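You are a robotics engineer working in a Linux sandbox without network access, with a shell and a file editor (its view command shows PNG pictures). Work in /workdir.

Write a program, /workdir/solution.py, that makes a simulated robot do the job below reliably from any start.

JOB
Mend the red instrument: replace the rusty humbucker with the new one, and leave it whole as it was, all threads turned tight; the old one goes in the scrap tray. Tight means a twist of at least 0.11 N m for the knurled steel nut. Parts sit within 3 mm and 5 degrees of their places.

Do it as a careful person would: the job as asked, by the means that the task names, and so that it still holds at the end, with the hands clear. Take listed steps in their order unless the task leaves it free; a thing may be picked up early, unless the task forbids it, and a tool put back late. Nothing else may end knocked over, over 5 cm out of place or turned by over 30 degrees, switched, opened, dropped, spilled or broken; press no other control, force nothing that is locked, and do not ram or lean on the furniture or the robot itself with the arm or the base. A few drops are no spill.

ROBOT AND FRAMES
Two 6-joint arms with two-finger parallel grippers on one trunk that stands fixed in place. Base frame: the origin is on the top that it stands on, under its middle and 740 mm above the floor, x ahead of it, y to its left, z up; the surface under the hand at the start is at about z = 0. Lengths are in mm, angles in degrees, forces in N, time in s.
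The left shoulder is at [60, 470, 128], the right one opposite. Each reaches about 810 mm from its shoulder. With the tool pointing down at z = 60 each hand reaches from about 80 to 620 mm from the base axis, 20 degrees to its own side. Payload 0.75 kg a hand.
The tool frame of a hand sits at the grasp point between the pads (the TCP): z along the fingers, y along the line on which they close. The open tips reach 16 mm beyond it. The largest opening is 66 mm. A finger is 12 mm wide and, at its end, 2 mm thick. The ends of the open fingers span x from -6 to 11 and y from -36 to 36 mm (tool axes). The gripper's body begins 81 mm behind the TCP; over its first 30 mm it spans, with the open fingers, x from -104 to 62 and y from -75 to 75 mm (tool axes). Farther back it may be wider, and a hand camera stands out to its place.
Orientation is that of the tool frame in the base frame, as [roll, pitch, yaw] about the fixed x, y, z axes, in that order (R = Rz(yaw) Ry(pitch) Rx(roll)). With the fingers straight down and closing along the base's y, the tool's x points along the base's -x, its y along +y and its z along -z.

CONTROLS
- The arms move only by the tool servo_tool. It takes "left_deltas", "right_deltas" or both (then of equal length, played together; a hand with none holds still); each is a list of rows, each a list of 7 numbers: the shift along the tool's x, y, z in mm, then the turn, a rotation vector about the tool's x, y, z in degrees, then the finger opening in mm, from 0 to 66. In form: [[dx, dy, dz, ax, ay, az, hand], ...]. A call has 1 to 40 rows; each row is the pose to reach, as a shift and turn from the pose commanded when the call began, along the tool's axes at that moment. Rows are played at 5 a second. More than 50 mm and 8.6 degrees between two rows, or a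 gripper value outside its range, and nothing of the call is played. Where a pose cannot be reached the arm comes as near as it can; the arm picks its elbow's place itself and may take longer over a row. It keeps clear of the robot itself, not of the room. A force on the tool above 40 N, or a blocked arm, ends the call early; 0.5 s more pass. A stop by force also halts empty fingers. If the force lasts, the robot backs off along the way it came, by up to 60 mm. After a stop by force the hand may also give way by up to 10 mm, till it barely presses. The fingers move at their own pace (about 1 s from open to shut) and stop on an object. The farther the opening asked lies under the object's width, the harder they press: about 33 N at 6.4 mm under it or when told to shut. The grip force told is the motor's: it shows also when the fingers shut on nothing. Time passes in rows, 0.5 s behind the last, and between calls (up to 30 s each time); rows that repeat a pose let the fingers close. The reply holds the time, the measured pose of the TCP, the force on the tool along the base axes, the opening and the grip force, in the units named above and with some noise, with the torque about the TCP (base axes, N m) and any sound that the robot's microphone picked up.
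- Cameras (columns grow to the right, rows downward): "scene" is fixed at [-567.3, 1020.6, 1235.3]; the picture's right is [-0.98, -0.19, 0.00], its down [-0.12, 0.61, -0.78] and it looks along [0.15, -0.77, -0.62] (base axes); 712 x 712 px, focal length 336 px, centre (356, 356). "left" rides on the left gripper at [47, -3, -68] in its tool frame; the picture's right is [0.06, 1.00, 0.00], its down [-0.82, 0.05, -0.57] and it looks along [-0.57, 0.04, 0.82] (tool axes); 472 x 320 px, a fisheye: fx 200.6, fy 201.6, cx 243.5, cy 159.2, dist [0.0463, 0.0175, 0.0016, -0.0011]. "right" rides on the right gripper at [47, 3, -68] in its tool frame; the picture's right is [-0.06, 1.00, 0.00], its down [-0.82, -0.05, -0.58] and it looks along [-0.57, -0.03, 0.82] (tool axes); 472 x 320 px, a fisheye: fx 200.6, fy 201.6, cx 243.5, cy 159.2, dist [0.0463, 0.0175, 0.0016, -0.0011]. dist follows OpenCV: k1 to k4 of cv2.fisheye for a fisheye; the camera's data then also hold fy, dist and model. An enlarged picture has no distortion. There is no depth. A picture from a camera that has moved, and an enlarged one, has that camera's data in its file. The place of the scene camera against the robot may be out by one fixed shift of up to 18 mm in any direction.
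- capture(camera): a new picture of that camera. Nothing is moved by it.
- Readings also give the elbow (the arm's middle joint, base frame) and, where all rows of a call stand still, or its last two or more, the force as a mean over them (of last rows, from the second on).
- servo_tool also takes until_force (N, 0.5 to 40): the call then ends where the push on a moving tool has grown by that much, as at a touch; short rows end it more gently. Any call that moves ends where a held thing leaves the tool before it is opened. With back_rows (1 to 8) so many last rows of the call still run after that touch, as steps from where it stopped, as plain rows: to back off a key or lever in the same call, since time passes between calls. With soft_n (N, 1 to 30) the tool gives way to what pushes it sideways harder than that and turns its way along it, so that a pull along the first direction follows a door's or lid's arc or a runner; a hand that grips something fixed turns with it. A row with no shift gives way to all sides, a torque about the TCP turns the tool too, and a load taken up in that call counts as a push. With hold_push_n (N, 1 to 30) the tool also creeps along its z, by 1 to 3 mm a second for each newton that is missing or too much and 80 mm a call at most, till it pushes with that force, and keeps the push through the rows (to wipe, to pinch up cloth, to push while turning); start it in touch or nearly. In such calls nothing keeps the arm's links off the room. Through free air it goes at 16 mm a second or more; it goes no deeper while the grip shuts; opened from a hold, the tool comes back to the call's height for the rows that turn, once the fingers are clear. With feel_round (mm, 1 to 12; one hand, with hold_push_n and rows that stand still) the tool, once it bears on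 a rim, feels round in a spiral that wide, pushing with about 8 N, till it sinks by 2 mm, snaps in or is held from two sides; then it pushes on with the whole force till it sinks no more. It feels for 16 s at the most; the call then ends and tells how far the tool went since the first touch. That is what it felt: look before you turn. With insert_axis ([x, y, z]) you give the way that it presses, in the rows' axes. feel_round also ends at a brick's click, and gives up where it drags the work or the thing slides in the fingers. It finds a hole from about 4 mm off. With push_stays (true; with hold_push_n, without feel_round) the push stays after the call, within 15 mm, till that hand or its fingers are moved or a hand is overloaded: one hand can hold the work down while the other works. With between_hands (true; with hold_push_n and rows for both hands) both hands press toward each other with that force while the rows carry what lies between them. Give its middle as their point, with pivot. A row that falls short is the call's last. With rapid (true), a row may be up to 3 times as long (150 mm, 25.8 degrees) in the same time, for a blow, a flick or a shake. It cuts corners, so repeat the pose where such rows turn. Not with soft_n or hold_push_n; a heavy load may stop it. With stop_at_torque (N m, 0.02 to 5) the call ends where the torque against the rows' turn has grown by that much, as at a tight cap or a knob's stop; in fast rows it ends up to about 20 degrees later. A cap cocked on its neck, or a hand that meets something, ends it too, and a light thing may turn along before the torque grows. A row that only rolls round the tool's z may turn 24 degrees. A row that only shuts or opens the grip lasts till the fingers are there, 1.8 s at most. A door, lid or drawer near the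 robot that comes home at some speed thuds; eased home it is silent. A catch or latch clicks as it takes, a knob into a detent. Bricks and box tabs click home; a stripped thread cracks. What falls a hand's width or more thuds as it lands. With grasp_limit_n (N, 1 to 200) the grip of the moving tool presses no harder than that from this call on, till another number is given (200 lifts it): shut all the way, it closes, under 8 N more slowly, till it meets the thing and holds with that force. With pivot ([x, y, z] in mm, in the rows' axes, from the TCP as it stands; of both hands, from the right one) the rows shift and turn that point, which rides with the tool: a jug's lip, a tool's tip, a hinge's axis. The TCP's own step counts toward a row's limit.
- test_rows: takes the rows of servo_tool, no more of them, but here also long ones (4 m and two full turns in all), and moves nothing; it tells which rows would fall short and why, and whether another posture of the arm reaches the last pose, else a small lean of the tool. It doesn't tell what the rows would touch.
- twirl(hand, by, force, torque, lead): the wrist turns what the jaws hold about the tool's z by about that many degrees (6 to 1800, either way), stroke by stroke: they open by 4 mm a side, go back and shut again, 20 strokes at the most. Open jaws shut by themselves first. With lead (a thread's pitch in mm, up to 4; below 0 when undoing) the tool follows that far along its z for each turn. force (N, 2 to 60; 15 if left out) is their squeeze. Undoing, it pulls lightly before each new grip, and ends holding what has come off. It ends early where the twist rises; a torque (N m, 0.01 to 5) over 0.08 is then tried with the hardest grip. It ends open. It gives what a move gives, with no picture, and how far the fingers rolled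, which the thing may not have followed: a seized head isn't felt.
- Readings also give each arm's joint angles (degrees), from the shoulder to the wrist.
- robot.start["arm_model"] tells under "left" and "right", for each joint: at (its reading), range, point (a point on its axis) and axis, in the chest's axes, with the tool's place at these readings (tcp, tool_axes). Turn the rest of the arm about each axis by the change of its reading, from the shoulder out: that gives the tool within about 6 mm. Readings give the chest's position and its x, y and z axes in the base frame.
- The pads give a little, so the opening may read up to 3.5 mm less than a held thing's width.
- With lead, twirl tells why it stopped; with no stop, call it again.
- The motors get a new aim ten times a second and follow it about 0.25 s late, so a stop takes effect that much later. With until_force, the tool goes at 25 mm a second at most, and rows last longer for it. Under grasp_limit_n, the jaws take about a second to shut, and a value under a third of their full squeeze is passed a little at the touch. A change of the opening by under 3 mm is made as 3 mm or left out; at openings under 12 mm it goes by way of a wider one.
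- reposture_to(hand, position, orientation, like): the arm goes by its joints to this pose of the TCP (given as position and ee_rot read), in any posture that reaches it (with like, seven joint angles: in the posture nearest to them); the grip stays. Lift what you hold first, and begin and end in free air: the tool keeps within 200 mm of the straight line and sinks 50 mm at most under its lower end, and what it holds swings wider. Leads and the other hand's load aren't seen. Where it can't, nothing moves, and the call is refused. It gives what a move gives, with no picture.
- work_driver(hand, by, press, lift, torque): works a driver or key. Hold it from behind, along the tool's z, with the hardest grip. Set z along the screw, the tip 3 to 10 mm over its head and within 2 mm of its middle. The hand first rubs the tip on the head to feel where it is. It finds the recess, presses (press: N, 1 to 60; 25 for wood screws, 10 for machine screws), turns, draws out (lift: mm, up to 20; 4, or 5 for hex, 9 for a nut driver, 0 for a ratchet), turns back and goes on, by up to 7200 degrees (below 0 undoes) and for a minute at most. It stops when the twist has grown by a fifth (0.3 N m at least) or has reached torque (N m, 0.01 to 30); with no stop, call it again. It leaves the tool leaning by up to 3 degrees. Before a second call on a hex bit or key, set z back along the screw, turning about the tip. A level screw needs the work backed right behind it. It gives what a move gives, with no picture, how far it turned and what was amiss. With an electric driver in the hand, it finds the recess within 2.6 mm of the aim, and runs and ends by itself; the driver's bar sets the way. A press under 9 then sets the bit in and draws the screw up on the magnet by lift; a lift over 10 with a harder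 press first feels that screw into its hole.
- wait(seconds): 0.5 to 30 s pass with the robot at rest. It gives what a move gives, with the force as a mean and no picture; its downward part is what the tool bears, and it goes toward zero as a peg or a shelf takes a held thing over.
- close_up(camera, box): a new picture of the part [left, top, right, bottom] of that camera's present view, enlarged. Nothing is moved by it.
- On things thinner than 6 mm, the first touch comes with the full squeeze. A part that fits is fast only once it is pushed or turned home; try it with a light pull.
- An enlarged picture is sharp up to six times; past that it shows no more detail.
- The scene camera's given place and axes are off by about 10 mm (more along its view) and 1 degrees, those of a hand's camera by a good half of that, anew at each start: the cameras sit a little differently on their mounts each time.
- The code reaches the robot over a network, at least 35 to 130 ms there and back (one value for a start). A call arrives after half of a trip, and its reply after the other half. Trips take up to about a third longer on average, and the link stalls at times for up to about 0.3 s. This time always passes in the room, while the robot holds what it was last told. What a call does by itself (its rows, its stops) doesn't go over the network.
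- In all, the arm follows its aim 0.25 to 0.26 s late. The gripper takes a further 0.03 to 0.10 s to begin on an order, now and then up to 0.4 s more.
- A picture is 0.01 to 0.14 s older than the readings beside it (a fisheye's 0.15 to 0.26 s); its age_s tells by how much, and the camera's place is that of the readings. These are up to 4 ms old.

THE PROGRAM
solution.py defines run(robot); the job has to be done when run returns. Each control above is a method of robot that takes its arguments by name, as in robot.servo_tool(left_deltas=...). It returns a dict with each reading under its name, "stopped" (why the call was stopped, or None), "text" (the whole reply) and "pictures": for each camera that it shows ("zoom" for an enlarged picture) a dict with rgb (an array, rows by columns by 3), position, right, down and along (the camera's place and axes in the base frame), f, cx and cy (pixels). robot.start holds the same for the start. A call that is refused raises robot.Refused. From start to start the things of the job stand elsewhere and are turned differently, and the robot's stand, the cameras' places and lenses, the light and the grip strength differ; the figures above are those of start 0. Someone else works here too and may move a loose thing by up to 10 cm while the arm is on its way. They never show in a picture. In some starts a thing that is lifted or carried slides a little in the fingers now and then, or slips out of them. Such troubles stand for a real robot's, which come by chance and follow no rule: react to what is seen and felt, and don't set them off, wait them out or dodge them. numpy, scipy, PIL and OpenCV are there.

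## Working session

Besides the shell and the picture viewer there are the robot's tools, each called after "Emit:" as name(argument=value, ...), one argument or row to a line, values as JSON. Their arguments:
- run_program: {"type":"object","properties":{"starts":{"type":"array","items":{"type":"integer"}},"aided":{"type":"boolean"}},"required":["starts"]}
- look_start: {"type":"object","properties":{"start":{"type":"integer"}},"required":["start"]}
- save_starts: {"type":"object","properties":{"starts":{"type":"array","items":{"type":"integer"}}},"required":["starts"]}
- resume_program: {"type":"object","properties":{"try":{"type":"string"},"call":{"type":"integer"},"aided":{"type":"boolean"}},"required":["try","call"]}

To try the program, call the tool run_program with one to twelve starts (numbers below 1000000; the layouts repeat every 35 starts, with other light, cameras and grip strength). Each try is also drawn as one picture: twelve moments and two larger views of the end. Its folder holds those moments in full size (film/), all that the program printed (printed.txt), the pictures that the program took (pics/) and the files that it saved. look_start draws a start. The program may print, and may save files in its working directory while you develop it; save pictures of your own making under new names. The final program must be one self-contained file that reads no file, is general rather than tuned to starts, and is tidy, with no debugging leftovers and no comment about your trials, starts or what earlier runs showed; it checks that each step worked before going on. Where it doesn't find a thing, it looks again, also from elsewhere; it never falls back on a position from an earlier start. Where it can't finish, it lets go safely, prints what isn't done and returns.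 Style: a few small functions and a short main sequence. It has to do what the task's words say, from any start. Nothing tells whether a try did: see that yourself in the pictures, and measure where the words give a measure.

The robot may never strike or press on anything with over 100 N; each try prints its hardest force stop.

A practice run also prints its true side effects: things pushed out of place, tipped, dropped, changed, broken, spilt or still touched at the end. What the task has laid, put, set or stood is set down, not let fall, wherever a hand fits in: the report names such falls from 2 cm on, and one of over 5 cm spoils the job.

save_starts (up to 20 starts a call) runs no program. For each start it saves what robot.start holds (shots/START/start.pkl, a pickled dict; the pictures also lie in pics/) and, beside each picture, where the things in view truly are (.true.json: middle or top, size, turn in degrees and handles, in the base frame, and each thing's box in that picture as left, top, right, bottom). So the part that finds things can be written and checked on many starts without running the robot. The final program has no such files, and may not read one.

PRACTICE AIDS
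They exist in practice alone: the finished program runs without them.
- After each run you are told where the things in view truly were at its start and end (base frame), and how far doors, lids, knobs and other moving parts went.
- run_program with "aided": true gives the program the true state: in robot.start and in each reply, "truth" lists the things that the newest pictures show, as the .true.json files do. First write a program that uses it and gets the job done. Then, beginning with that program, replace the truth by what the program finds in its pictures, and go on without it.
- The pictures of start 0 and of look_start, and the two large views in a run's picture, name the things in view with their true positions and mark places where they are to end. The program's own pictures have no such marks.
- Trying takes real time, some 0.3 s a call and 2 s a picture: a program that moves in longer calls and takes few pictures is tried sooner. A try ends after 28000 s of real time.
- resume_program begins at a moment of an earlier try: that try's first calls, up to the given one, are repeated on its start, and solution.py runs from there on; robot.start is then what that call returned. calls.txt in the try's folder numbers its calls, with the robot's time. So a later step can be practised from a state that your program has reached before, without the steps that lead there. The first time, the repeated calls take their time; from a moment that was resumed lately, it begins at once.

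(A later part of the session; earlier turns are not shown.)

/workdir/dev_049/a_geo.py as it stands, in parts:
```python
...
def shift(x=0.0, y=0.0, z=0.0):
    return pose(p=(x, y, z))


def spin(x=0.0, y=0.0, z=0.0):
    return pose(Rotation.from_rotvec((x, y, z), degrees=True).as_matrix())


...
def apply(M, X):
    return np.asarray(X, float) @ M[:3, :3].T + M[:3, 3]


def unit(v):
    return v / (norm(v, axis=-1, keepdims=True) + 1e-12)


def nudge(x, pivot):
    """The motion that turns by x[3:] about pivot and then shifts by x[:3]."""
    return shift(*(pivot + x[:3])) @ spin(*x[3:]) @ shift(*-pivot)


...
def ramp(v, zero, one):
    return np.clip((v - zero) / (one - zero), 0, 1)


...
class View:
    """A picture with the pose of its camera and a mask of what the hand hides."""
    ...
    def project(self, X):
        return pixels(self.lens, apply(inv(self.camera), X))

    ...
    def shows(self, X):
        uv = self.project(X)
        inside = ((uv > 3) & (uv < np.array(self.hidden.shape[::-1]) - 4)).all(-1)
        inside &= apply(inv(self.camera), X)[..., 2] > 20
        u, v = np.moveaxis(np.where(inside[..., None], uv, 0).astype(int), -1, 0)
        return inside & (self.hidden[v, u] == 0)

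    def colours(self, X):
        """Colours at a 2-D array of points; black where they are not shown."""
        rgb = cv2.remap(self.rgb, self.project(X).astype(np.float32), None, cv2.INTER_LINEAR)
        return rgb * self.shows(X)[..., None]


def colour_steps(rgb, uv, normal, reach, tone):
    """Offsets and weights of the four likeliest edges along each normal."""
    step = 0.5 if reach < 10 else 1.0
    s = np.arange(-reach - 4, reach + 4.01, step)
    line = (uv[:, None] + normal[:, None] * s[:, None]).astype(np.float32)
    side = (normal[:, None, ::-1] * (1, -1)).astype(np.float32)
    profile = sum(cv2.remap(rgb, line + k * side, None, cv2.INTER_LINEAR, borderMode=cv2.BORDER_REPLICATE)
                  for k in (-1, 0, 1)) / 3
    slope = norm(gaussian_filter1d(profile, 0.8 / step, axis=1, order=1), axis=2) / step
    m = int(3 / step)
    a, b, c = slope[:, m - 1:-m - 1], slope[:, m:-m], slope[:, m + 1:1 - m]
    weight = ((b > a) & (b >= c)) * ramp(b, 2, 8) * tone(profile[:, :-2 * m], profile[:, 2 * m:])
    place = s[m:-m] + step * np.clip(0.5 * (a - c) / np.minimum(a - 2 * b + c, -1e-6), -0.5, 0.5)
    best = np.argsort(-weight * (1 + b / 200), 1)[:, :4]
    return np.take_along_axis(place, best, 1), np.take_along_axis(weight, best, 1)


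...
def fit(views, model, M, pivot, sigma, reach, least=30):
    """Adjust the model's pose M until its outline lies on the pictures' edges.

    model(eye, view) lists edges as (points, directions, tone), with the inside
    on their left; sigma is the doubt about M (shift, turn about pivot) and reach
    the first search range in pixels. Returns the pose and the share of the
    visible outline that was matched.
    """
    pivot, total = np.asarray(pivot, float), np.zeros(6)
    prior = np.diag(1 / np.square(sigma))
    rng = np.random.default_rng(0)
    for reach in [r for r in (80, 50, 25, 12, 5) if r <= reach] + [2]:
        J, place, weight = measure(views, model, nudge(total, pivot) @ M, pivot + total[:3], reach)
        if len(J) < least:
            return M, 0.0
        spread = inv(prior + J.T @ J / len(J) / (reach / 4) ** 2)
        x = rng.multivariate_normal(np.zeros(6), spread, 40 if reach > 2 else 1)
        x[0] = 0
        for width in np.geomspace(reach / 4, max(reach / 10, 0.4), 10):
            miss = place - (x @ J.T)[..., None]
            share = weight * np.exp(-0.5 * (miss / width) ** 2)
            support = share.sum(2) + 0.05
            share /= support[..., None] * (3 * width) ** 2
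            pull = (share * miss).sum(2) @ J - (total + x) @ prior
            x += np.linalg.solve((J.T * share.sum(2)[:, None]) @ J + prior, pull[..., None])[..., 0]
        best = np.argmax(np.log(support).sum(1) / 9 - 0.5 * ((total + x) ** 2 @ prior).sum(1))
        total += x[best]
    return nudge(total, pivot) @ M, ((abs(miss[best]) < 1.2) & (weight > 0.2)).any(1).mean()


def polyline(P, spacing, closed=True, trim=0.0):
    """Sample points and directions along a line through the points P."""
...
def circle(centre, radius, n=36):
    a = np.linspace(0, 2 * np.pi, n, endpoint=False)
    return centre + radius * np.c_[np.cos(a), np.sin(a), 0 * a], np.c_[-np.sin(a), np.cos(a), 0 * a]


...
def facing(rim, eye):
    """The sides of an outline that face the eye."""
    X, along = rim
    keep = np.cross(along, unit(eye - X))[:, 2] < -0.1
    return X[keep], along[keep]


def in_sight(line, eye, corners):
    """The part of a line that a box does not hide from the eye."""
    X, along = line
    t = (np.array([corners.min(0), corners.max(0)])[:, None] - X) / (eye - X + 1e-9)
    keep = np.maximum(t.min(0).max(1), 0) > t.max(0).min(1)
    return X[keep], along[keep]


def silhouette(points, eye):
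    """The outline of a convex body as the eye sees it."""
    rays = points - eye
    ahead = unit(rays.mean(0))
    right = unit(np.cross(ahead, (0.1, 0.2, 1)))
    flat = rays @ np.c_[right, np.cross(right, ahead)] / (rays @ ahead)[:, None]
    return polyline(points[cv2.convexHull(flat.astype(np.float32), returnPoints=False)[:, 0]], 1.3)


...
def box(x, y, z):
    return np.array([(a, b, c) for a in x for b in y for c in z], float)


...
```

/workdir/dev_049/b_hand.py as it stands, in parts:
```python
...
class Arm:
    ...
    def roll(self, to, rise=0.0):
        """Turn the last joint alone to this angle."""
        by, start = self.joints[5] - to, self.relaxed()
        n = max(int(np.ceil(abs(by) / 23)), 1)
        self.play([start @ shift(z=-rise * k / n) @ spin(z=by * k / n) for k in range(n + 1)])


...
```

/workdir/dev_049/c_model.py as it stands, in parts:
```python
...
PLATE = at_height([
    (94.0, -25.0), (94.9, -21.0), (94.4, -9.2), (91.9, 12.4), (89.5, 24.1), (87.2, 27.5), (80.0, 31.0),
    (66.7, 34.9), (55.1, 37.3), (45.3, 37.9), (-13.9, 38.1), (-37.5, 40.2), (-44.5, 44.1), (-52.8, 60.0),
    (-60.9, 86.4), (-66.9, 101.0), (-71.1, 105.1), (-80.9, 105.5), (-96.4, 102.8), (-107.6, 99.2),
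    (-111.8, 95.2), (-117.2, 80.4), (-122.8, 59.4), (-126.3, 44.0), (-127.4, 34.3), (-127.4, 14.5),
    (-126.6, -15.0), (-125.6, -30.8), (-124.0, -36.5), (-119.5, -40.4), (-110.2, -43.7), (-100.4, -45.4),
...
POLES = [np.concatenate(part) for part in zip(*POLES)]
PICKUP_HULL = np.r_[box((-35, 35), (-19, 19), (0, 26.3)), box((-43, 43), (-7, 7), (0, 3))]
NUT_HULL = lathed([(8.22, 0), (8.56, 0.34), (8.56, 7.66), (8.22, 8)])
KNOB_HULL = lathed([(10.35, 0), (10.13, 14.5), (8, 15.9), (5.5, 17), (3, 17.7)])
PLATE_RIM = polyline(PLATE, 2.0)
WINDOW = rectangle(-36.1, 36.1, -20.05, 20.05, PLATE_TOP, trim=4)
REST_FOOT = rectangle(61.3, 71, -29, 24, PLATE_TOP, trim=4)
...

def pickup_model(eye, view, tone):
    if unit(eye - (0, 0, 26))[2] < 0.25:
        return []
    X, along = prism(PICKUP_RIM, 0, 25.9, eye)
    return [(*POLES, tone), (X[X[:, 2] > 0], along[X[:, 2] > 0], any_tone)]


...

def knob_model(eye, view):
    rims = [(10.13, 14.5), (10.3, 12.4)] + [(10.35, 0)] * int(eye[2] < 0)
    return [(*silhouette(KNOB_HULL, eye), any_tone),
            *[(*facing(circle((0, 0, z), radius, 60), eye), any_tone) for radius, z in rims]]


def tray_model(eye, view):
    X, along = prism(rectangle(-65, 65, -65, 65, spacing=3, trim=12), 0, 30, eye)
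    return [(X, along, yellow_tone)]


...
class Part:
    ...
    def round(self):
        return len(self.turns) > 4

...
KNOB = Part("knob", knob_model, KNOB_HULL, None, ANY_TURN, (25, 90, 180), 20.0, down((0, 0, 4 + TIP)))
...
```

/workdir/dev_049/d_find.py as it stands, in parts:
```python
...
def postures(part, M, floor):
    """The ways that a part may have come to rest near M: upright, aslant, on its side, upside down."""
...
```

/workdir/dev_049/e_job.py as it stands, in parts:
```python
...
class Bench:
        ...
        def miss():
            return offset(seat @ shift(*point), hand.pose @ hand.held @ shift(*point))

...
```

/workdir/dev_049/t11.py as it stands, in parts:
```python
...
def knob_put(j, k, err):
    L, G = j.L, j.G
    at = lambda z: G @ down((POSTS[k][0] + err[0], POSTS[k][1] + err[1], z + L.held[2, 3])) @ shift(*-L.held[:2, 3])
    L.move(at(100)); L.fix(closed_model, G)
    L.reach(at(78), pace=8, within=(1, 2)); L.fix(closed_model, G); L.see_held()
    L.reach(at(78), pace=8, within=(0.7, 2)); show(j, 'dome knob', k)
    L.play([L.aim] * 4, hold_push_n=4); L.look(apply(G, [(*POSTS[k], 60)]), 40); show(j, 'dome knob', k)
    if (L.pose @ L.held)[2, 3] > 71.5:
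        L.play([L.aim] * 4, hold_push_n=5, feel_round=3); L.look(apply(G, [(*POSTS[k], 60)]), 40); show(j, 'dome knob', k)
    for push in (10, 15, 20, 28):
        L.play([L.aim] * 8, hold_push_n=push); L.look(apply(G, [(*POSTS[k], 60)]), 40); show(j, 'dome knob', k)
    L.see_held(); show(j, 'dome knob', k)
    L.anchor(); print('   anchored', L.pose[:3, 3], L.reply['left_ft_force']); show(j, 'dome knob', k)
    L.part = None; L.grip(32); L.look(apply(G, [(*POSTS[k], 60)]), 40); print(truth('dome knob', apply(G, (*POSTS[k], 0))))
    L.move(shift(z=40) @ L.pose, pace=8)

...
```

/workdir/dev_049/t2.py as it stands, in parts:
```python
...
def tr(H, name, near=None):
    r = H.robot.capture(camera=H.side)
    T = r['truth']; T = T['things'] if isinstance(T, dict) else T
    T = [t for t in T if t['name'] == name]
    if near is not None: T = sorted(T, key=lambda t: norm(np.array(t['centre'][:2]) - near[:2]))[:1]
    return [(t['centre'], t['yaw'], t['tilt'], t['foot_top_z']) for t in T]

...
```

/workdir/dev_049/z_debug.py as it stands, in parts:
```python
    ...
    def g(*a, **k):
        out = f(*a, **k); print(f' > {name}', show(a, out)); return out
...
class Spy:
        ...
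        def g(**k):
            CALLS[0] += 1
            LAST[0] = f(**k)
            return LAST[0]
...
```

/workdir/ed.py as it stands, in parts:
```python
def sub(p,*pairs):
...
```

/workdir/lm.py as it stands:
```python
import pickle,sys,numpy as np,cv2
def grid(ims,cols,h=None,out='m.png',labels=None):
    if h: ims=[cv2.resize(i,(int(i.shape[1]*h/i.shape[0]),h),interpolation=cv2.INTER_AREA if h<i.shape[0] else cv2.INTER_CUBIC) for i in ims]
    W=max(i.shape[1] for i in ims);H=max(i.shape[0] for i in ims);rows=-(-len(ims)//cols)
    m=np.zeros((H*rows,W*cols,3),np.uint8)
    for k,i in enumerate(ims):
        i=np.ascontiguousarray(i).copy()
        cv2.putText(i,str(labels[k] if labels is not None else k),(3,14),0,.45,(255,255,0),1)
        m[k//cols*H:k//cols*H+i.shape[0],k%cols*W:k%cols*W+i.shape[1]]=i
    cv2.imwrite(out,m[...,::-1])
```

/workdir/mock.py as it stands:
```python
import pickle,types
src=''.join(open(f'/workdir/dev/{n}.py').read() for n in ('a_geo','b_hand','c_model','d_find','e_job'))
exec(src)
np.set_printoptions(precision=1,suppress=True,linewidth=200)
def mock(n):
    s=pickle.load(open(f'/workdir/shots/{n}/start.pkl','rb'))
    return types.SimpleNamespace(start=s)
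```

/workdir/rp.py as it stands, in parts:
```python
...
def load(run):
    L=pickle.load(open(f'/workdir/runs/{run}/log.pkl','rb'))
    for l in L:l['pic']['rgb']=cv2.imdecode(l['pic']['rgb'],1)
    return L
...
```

View /workdir/m.png

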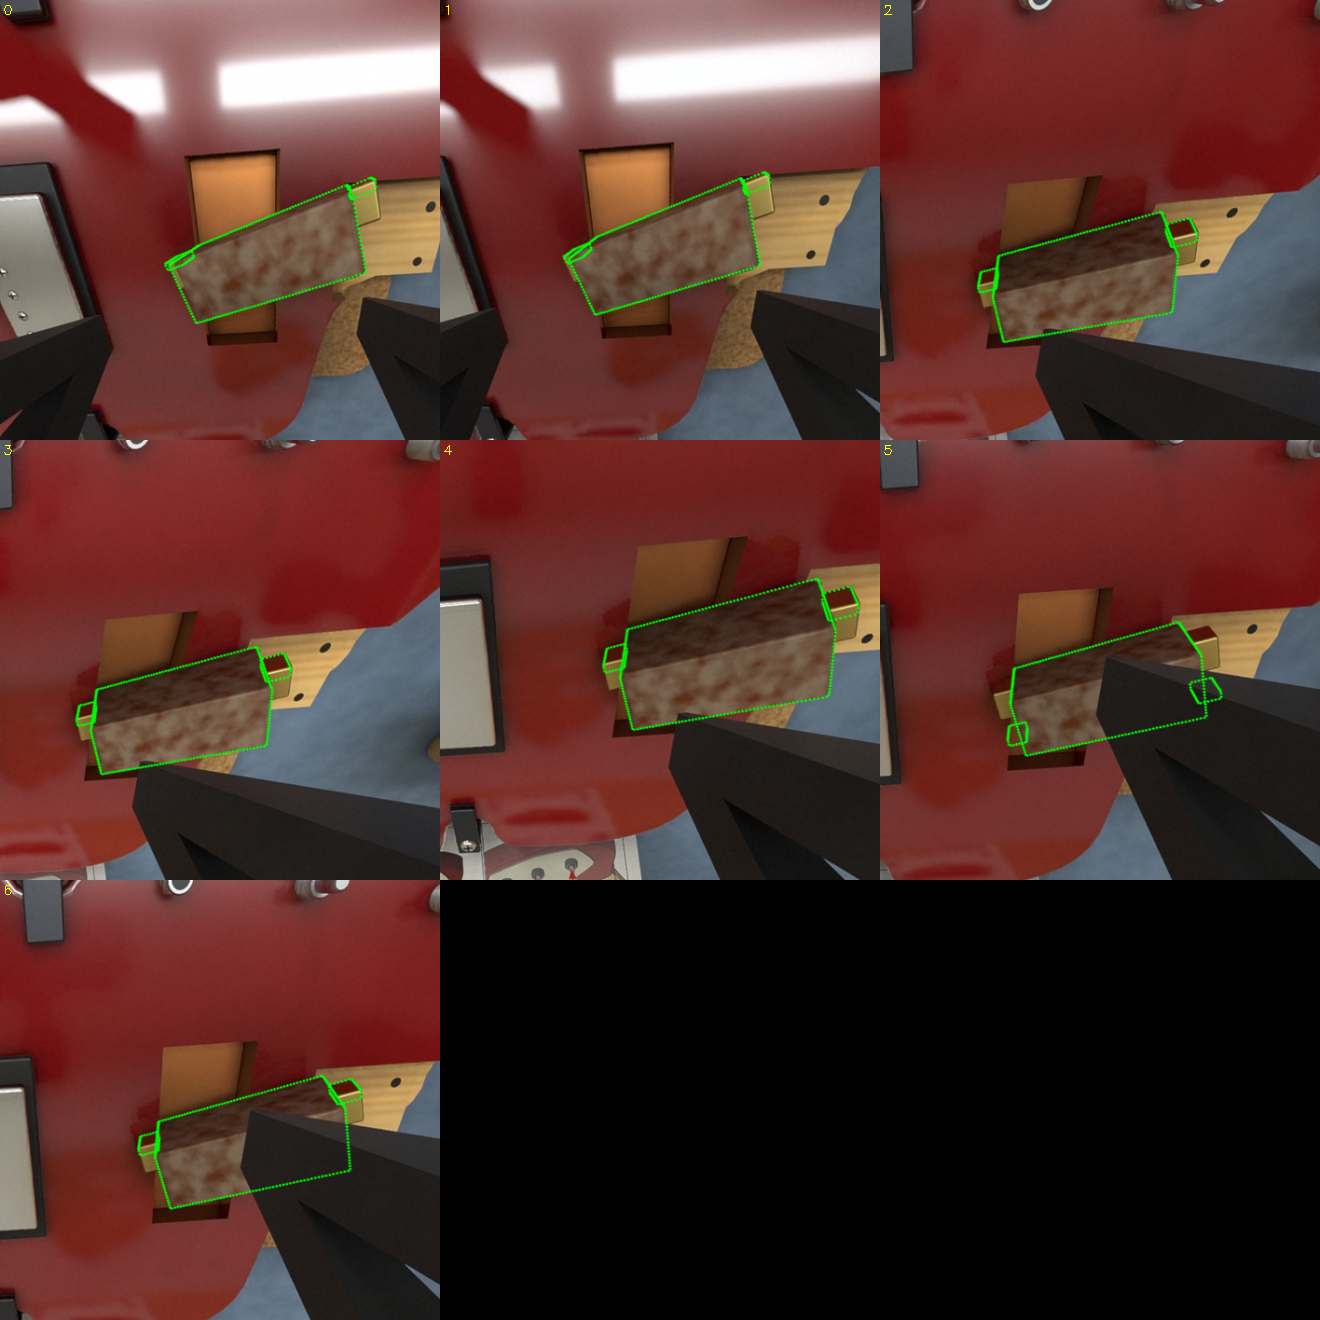

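```bash
cd /workdir && cat > bf.py <<'E'
"""bf.py RUN ids : the best logged fit of each picture, enlarged"""
import sys
exec(open('/workdir/rp.py').read().split("if __name__")[0])
from lm import grid
L=load(sys.argv[1]);ims=[];lab=[]
for i in map(int,sys.argv[2:]):
    l=L[i];f=max(l['fits'],key=lambda f:f['share']);v=View(l['pic'],f['camera'])
    uv=v.project(np.concatenate(f['edges']));r=int(min(235,np.ptp(uv,axis=0).max()*.5+25))
    u0=((uv.min(0)+uv.max(0))/2-r).astype(int).clip(0,472-2*r);k=330/(2*r)
    im=cv2.resize(l['pic']['rgb'][u0[1]:u0[1]+2*r,u0[0]:u0[0]+2*r],(330,330),interpolation=cv2.INTER_CUBIC)
    for a in (uv-u0+.5)*k-.5: cv2.circle(im,tuple((a*16).round().astype(int)),16,(0,255,0),-1,cv2.LINE_AA,4)
    ims.append(im);lab.append(f"{i} {f['share']:.2f} t{np.degrees(np.arccos(f['M'][2,2])):.0f}")
    print(i,round(f['share'],2),f['M'][:3,3],f['M'][:3,2],'cam',f['camera'][:3,3])
grid(ims,4,330,labels=lab)
E
rm -f m.png; python3 bf.py 049_start12 58 80 82 83 86 115 117 123 129 139 146 74
```

```text
58 0.63 [220.81 189.7    5.8 ] [-0.96 -0.02 -0.27] cam [141.79 183.52 206.9 ]
80 0.7 [213.53 183.64   3.27] [0.07 0.06 1.  ] cam [239.73 201.98 287.57]
82 0.75 [205.29 180.54  14.03] [1.   0.05 0.  ] cam [239.83 201.88 287.67]
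83 0.84 [309.81 112.94  11.2 ] [-0.59 -0.8   0.11] cam [239.83 201.89 287.67]
86 1.0 [247.58 171.74   6.13] [-0.05  0.08  1.  ] cam [239.83 201.79 287.87]
115 0.76 [212.27 181.29  -3.15] [0.01 0.05 1.  ] cam [240.36 201.27 286.91]
117 0.72 [213.75 171.71  14.02] [-0.06  1.   -0.03] cam [240.16 201.57 287.01]
123 0.57 [316.25 235.05  -6.14] [-0.16 -0.09  0.98] cam [239.86 202.27 287.41]
129 0.71 [143.3  184.58  11.97] [ 1.    0.02 -0.  ] cam [159.48 185.92 206.4 ]
139 0.98 [208.55 195.68  -0.18] [ 0.05 -1.   -0.03] cam [178.26 177.59 251.2 ]
146 0.97 [215.76 187.28  13.68] [-1.   -0.05 -0.02] cam [178.37 177.69 252.18]
74 0.92 [207.22 197.5    5.61] [ 0.05 -1.   -0.02] cam [177.73 181.85 254.13]
```

View /workdir/m.png

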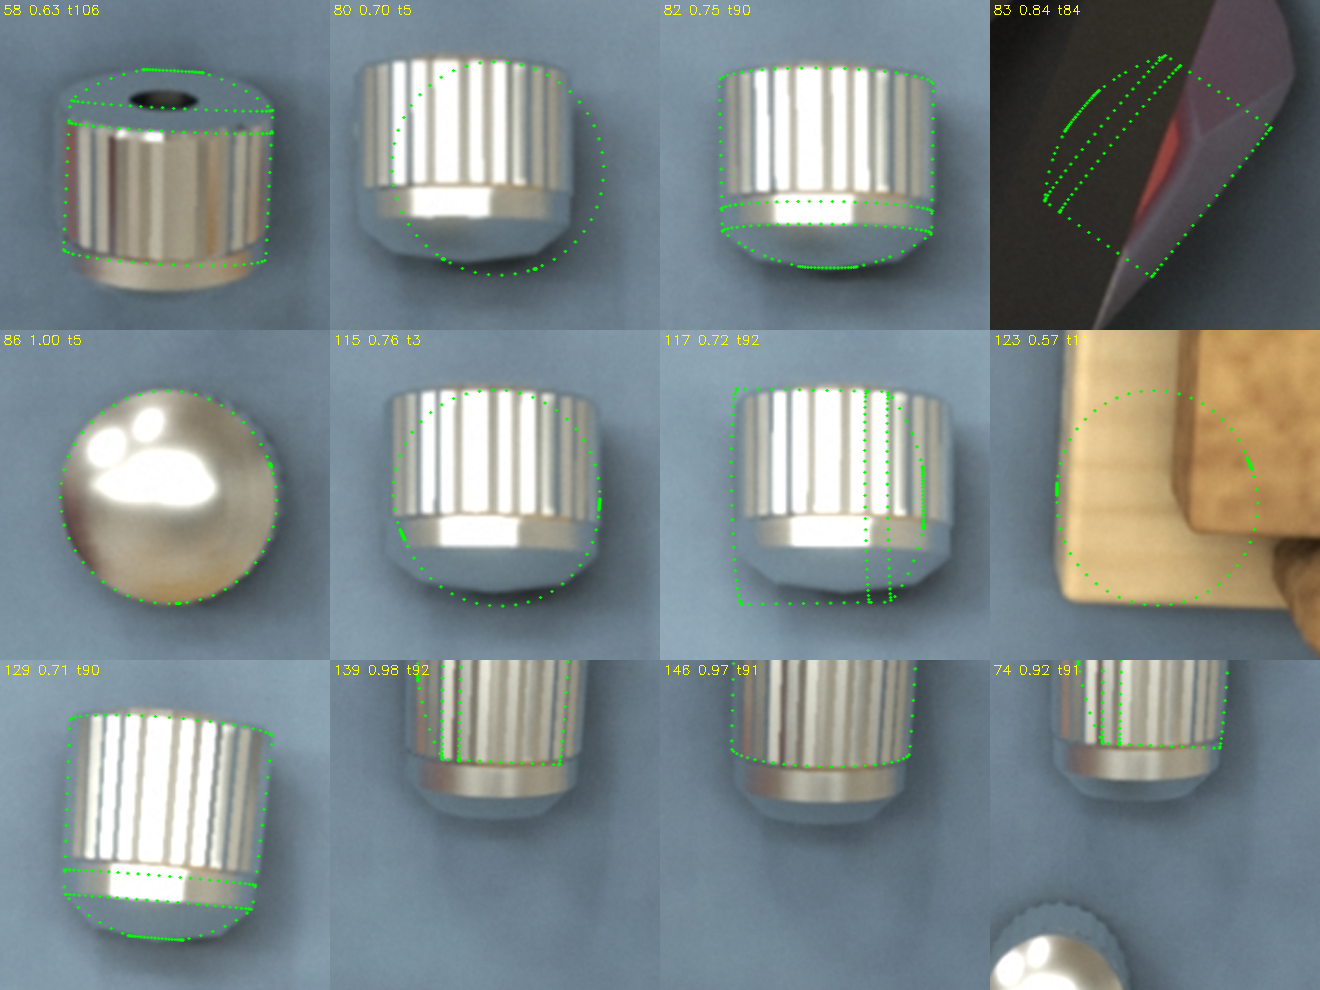

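```bash
cd /workdir && cat > q13.py <<'E'
exec(open('/workdir/rp.py').read().split("if __name__")[0])
from lm import grid
L=load('049_start12')
def view(i):
    l=L[i];v=View(l['pic'],l['fits'][0]['camera'] if l['fits'] else l['camera'])
    return v
c=np.array([213.,187,10.3]);ims=[]
for i in (90,125,217,82,117,58):
    v=view(i);best=(None,0)
    for yaw in (-5,0,5,10):
      for dy in (0,-5):
        M=shift(*c)@shift(y=dy)@spin(z=yaw)@spin(y=90)@shift(z=-8.85)
        best=max(best,KNOB.fit(v,M,(3,3,2,5,5,5),25),key=lambda a:a[1])
    M=best[0];a,z=np.meshgrid(np.radians(np.arange(90,270,.15)),np.arange(-1,16,.12))
    X=np.stack([10.25*np.cos(a),10.25*np.sin(a),z],-1)
    im=v.colours(apply(M,X)).astype(np.uint8);ims.append(im)
    p=im[30:90].astype(float).mean(0);g=norm(gaussian_filter1d(p,3,axis=0,order=1),axis=1)
    pk=[k for k in range(1,len(g)-1) if g[k]>g[k-1] and g[k]>=g[k+1] and g[k]>1]
    print(i,round(best[1],2),(np.array(pk)*.15).round(1))
cv2.imwrite('m.png',np.vstack(ims)[...,::-1])
E
rm -f m.png; python3 q13.py
```

```text
90 0.71 [ 28.4  38.7  42.   50.6  54.3  62.1  66.8  73.6  79.2  91.4  97.5 109.4 116.  120.8 128.4 132.3 141. ]
125 0.74 [ 29.2  38.1  42.8  50.8  54.9  62.6  67.   73.8  91.5  97.8 104.  109.8 116.7 121.  128.8 133.4 141.8]
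217 0.75 [ 40.5  48.9  60.9  65.   68.8  73.2  77.1  85.4  89.6  99.3 102.8 107.7 115.8 119.7 128.1 131.4 140.2 144.  152. ]
82 0.71 [ 35.1  39.3  47.7  52.6  59.6  64.5  71.6  76.2  83.6  88.6 102.1 106.2 115.2 118.4 127.  131.1 138.4]
117 0.72 [ 36.9  41.8  49.5  56.8  61.5  65.2  74.6  78.1  85.8  90.9 104.8 108.6 118.4 122.6 132.  136.4 145.4]
58 0.65 [ 30.8  39.6  44.1  51.6  55.8  74.6  92.1  98.2 104.7 110.2 117.2 121.6 129.4 134.5 142.5]
```

View /workdir/m.png

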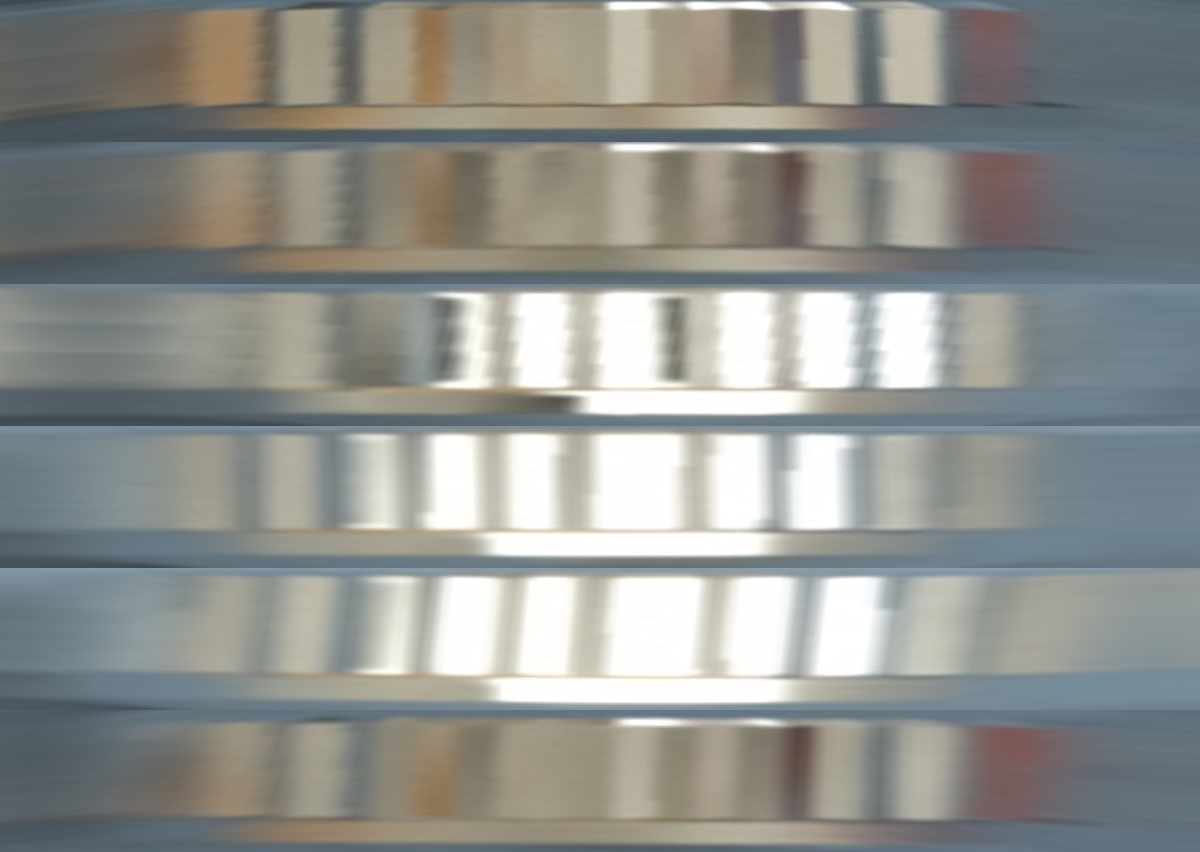

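```bash
cd /workdir && cat ed.py && python3 - <<'E'
exec(open('/workdir/ed.py').read())
sub('a_geo',
('''    return polyline(points[cv2.convexHull(flat.astype(np.float32), returnPoints=False)[:, 0]], 1.3)
''','''    X, along = polyline(points[cv2.convexHull(flat.astype(np.float32), returnPoints=False)[:, 0]], 1.3)
    keep = np.diff(np.cumsum(norm(X - np.roll(X, 1, 0), axis=1)) // 1.1, prepend=-1) > 0
    return X[keep], along[keep]
'''))
sub('c_model',
('''PICKUP_HULL = np.r_[box((-35, 35), (-19, 19), (0, 26.3)), box((-43, 43), (-7, 7), (0, 3))]
''','''PICKUP_CASE = box((-35, 35), (-19, 19), (0, 26))
EARS = [box((35 * end, 43 * end), (-6, 6), (0, 12)) for end in (-1, 1)]
PICKUP_HULL = np.concatenate([PICKUP_CASE, *EARS])
'''),
('''PLATE_RIM = polyline(PLATE, 2.0)
''','''KNURL = np.concatenate([circle((0, 0, z), 10.15, 60)[0] for z in (2, 5, 8, 11)])
PLATE_RIM = polyline(PLATE, 2.0)
'''),
('''def pickup_model(eye, view, tone):
    if unit(eye - (0, 0, 26))[2] < 0.25:
        return []
''','''def pickup_model(eye, view, tone):
    """The poles and the far rim, or, where these are turned away, the outlines of the case and its ears."""
    if unit(eye - (0, 0, 26))[2] < 0.25:
        return [(*silhouette(PICKUP_CASE, eye), any_tone),
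                *[(*in_sight(silhouette(ear, eye), eye, PICKUP_CASE), any_tone) for ear in EARS]]
'''),
(('def knob_model','def tray_model'),'''def knob_model(eye, view):
    """The outline and the rims; from the side also the knurl, and from below the bore."""
    rims, sight = [(10.13, 14.5), (10.3, 12.4)] + [(10.35, 0)] * int(eye[2] < 0), unit(eye)
    knurl = KNURL[(KNURL[:, :2] @ sight[:2] > 7) & (sight[2] < 0.5)]
    return [(*silhouette(KNOB_HULL, eye), any_tone), (knurl, 0 * knurl + (0, 0, 1), any_tone),
            (*circle((0, 0, 0), 3.2, 24 * (sight[2] < -0.15)), light_tone),
            *[(*facing(circle((0, 0, z), radius, 60), eye), any_tone) for radius, z in rims]]


'''))
E
sed -n '/^def knob_model/,/^@data/p' dev/c_model.py
```

```text
def sub(p,*pairs):
    p='/workdir/dev/'+p+'.py';s=open(p).read()
    for a,b in pairs:
        if isinstance(a,tuple):
            i=s.index(a[0]);j=s.index(a[1],i);s=s[:i]+b+s[j:]
        else:
            assert a in s,a
            s=s.replace(a,b)
    open(p,'w').write(s)
def knob_model(eye, view):
    """The outline and the rims; from the side also the knurl, and from below the bore."""
    rims, sight = [(10.13, 14.5), (10.3, 12.4)] + [(10.35, 0)] * int(eye[2] < 0), unit(eye)
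    knurl = KNURL[(KNURL[:, :2] @ sight[:2] > 7) & (sight[2] < 0.5)]
    return [(*silhouette(KNOB_HULL, eye), any_tone), (knurl, 0 * knurl + (0, 0, 1), any_tone),
            (*circle((0, 0, 0), 3.2, 24 * (sight[2] < -0.15)), light_tone),
            *[(*facing(circle((0, 0, z), radius, 60), eye), any_tone) for radius, z in rims]]


def tray_model(eye, view):
    X, along = prism(rectangle(-65, 65, -65, 65, spacing=3, trim=12), 0, 30, eye)
    return [(X, along, yellow_tone)]


@dataclass(eq=False)
```

```bash
cd /workdir && cat > q14.py <<'E'
exec(open('/workdir/rp.py').read().split("if __name__")[0])
from multiprocessing import Pool
import sys
L=load('049_start12')
def view(i):
    l=L[i];v=View(l['pic'],l['fits'][0]['camera'] if l['fits'] else l['camera'])
    if l['fits']: v.hidden=np.unpackbits(l['fits'][0]['hidden'])[:v.hidden.size].reshape(v.hidden.shape)
    return v
def job(a):
    i,c,tilt=a;v=view(i);rng=np.random.default_rng(i)
    part=replace(KNOB,pose=np.eye(4));M0=shift(*(c[:2]+rng.normal(0,2.5,2)),0)
    dist=norm(c-v.camera[:3,3]);R=[]
    for M in postures(part,M0,0):
        seen,sh=part.fit(v,M,(8,8,8,10,10,10),12+24*v.lens['f']/dist)
        true=(0,0,1) if tilt<5 else (1,.04,0)
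        R.append((sh,seen[:3,2]@true>.96 and norm((apply(seen,part.middle)-c)[:2])<9,seen[:3,2].round(1),v.shows(apply(seen,part.hull)).mean()))
    good=max([r[0] for r in R if r[1]],default=0);bad=max([r for r in R if not r[1]],key=lambda r:r[0])
    return i,tilt,round(v.lens['f']/dist,1),unit(v.camera[:3,3]-c).round(1),round(good,2),round(bad[0],2),bad[2],round(bad[3],1),sum(r[1] for r in R)
J=[]
for i in range(34,330):
    if not L[i]['fits'] or L[i]['fits'][0]['name']!='knob_model':continue
    v=view(i);T=L[i]['truth'];T=T['things'] if isinstance(T,dict) else T
    for t in T:
        if t['name']=='dome knob' and t['foot_top_z'][0]<2:
            c=np.array(t['centre'],float)+(1,2,0);uv=v.project(c)
            if (abs(uv-236)<130).all() and v.shows(c[None]).all(): J.append((i,c,t['tilt']))
R=Pool(8).map(job,J[::max(1,len(J)//40)])
for r in R:print(*r)
print(np.mean([r[4]>r[5] for r in R]))
E
nproc; time OMP_NUM_THREADS=1 python3 q14.py
```

```text
2
58 89 4.0 [-0.3 -0.   0.9] 0.75 0.64 [-1.  -0.1 -0.1] 1.0 1
69 0 3.1 [-0.3  0.   1. ] 0.79 1.0 [-0.3  0.1  1. ] 1.0 13
74 0 3.1 [-0.3  0.   1. ] 1.0 1.0 [-0.3  0.1  1. ] 1.0 12
80 89 4.2 [0.1 0.1 1. ] 0.74 0.71 [0.  0.1 1. ] 1.0 1
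82 89 4.3 [0.1 0.1 1. ] 0.75 0.74 [0.1 0.  1. ] 1.0 1
86 0 4.3 [-0.   0.1  1. ] 1.0 0.98 [-0.4  0.   0.9] 1.0 12
87 0 5.7 [-0.  -0.3  0.9] 0.87 0.96 [-0.1 -0.3  0.9] 1.0 11
88 0 9.8 [ 0.  -0.5  0.9] 0.84 0.69 [-0.1 -0.5  0.8] 1.0 6
90 89 7.4 [-0.5 -0.   0.9] 0.53 0.5 [-1.  -0.1 -0.1] 1.0 1
93 89 4.1 [-0.3 -0.   0.9] 0.74 0.65 [-1.  -0.1 -0.1] 1.0 1
94 89 3.5 [-0.1 -0.   1. ] 0.68 0.65 [0.1 0.  1. ] 1.0 1
115 89 4.2 [0.1 0.1 1. ] 0.71 0.6 [-0.6  0.   0.8] 1.0 1
117 89 4.3 [0.1 0.1 1. ] 0.66 0.71 [ 0.1 -0.1  1. ] 1.0 1
118 89 3.8 [0.3 0.1 1. ] 0.74 0.64 [0.3 0.1 1. ] 1.0 1
124 89 6.1 [-0.4 -0.   0.9] 0.73 0.62 [-0.3 -0.   1. ] 1.0 1
125 89 3.9 [-0.4 -0.   0.9] 0.7 0.67 [-1.  -0.  -0.1] 1.0 1
128 89 4.1 [-0.3 -0.   1. ] 0.7 0.67 [-0.3 -0.1  1. ] 1.0 1
129 89 3.5 [0. 0. 1.] 0.58 0.56 [0.  0.4 0.9] 1.0 1
150 89 4.3 [0.1 0.  1. ] 0.71 0.7 [0.1 0.1 1. ] 1.0 1
152 89 4.3 [0.1 0.  1. ] 0.72 0.69 [ 0.1 -0.1  1. ] 1.0 1
153 89 3.9 [0.3 0.  1. ] 0.76 0.6 [0.3 0.3 0.9] 1.0 1
172 89 2.9 [-0.1 -0.4  0.9] 0.68 0.57 [-0.1  0.5  0.9] 1.0 1
173 89 2.6 [-0.1 -0.4  0.9] 0.78 0.66 [-0.1 -0.   1. ] 1.0 1
174 89 2.9 [-0.1 -0.4  0.9] 0.78 0.62 [-0.  -0.4  0.9] 1.0 1
183 89 2.8 [-0.   0.4  0.9] 0.78 0.58 [-0.  0.  1.] 1.0 1
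186 89 2.5 [0.2 0.4 0.9] 0.73 0.65 [0.  0.4 0.9] 1.0 1
187 89 2.9 [-0.   0.4  0.9] 0.65 0.63 [-0.1  0.5  0.9] 1.0 1
194 89 3.9 [ 0.1 -0.4  0.9] 0.71 0.58 [ 0.  -0.4  0.9] 1.0 1
195 89 3.8 [ 0.1 -0.4  0.9] 0.71 0.63 [-0.   0.3  1. ] 1.0 1
196 89 3.5 [ 0.3 -0.4  0.9] 0.75 0.74 [ 0.3 -0.3  0.9] 1.0 1
216 89 6.6 [ 0.  -0.1  1. ] 0.64 0.52 [-0.   0.1 -1. ] 1.0 1
217 89 4.1 [ 0.  -0.1  1. ] 0.69 0.72 [ 0.  -0.2  1. ] 1.0 1
218 89 11.4 [ 0.1 -0.2  1. ] 0.54 0.52 [-0.  -0.3  1. ] 1.0 1
221 89 4.2 [ 0.1 -0.1  1. ] 0.69 0.59 [ 0.  0. -1.] 1.0 1
223 89 4.3 [ 0.1 -0.1  1. ] 0.72 0.69 [ 0.1 -0.   1. ] 1.0 1
224 89 4.0 [ 0.3 -0.1  0.9] 0.75 0.63 [ 0.  -0.1  1. ] 1.0 1
243 89 4.3 [0.1 0.1 1. ] 0.72 0.64 [ 0.1 -0.1  1. ] 1.0 1
245 89 4.3 [0.1 0.1 1. ] 0.71 0.73 [0.  0.1 1. ] 1.0 1
246 89 3.8 [0.3 0.1 1. ] 0.72 0.57 [0.1 0.1 1. ] 1.0 1
265 89 2.9 [-0.1 -0.4  0.9] 0.79 0.58 [-0.2 -0.4  0.9] 1.0 1
266 89 2.6 [-0.1 -0.4  0.9] 0.7 0.62 [-0.1 -0.   1. ] 1.0 1
267 89 2.9 [-0.1 -0.4  0.9] 0.74 0.7 [ 0.  -0.4  0.9] 1.0 1
276 89 2.8 [-0.   0.4  0.9] 0.67 0.63 [-1.  -0.1 -0. ] 1.0 1
279 89 2.5 [0.2 0.4 0.9] 0.78 0.67 [0.1 0.4 0.9] 1.0 1
280 89 2.9 [-0.   0.4  0.9] 0.57 0.63 [-0.1  0.4  0.9] 1.0 1
287 89 3.8 [ 0.1 -0.4  0.9] 0.73 0.61 [ 0.1 -0.5  0.9] 1.0 1
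288 89 3.8 [ 0.1 -0.4  0.9] 0.73 0.67 [0.  0.3 1. ] 1.0 1
289 89 3.5 [ 0.3 -0.4  0.9] 0.74 0.69 [ 0.3 -0.3  0.9] 1.0 1
307 89 5.5 [-0.  -0.2  1. ] 0.68 0.57 [-0.   0.3 -1. ] 1.0 1
308 89 3.5 [-0.  -0.2  1. ] 0.8 0.69 [0. 0. 1.] 1.0 1
311 89 4.2 [ 0.  -0.2  1. ] 0.77 0.7 [ 0.1 -0.   1. ] 1.0 1
312 89 4.2 [ 0.  -0.2  1. ] 0.78 0.65 [-0.1  0.  -1. ] 1.0 1
0.8653846153846154
real	0m40.213s
user	1m13.971s
sys	0m1.858s
```

```bash
cd /workdir && python3 - <<'E'
exec(open('/workdir/ed.py').read())
sub('a_geo',
(('    profile = sum(cv2.remap','    m = int(3 / step)'),'''    strips = [cv2.remap(rgb, line + k * side, None, cv2.INTER_LINEAR, borderMode=cv2.BORDER_REPLICATE)
              for k in (-1, 0, 1)]
    profile = sum(strips) / 3
    slope = norm(gaussian_filter1d(profile, 0.8 / step, axis=1, order=1), axis=2) / step
    skew = norm(gaussian_filter1d(strips[2] - strips[0], 0.8 / step, axis=1), axis=2) / (2 * slope + 4)
'''),
('''    weight = ((b > a) & (b >= c)) * ramp(b, 2, 8) * tone(profile[:, :-2 * m], profile[:, 2 * m:])
''','''    weight = ((b > a) & (b >= c)) * ramp(b, 2, 8) * ramp(skew[:, m:-m], SK1, SK0)
    weight *= tone(profile[:, :-2 * m], profile[:, 2 * m:])
'''),
('''    return nudge(total, pivot) @ M, ((abs(miss[best]) < 1.2) & (weight > 0.2)).any(1).mean()
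''','''    close = abs(miss[best]) < np.maximum(1.2, 0.2 * norm(J[:, :3], axis=1, keepdims=True))
    return nudge(total, pivot) @ M, (close & (weight > 0.2)).any(1).mean()
'''),
('def colour_steps','SK0,SK1=0.2,0.5\ndef colour_steps'))
E
sed -i 's/^for r in R:print(\*r)/if len(sys.argv)<2:\n    for r in R:print(*r)\nS=[r for r in R if r[1]];U=[r for r in R if not r[1]];print("lying true",np.percentile([r[4] for r in S],[0,10,50]).round(2).tolist(),"false",np.percentile([r[5] for r in S],[50,90,100]).round(2).tolist(),"margin",np.percentile([r[4]-r[5] for r in S],[0,10,50]).round(2).tolist(),"upright",[r[4] for r in U])/' q14.py
sed -i 's/^L=load/if len(sys.argv)>1: exec(sys.argv[1])\nL=load/; s/Pool(8)/Pool(2)/' q14.py
export OMP_NUM_THREADS=1; for s in "SK0,SK1=5,6" "SK0,SK1=.3,.7" "SK0,SK1=.2,.5" "SK0,SK1=.1,.3"; do echo $s; python3 q14.py "$s"; done
```

```text
SK0,SK1=5,6
lying true [0.5, 0.65, 0.72] false [0.65, 0.72, 0.76] margin [-0.22, -0.04, 0.06] upright [np.float64(0.79), np.float64(1.0), np.float64(1.0), np.float64(0.87), np.float64(0.91)]
0.7692307692307693
SK0,SK1=.3,.7
lying true [0.0, 0.54, 0.67] false [0.58, 0.65, 0.68] margin [-0.62, -0.04, 0.07] upright [np.float64(0.83), np.float64(0.79), np.float64(1.0), np.float64(0.86), np.float64(0.98)]
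0.7307692307692307
SK0,SK1=.2,.5
lying true [0.33, 0.51, 0.62] false [0.54, 0.62, 0.7] margin [-0.12, -0.07, 0.08] upright [np.float64(0.8), np.float64(0.86), np.float64(1.0), np.float64(0.83), np.float64(0.93)]
0.7115384615384616
SK0,SK1=.1,.3
lying true [0.29, 0.42, 0.56] false [0.44, 0.52, 0.58] margin [-0.15, -0.06, 0.1] upright [np.float64(0.8), np.float64(0.87), np.float64(0.94), np.float64(0.73), np.float64(0.9)]
0.7884615384615384
```

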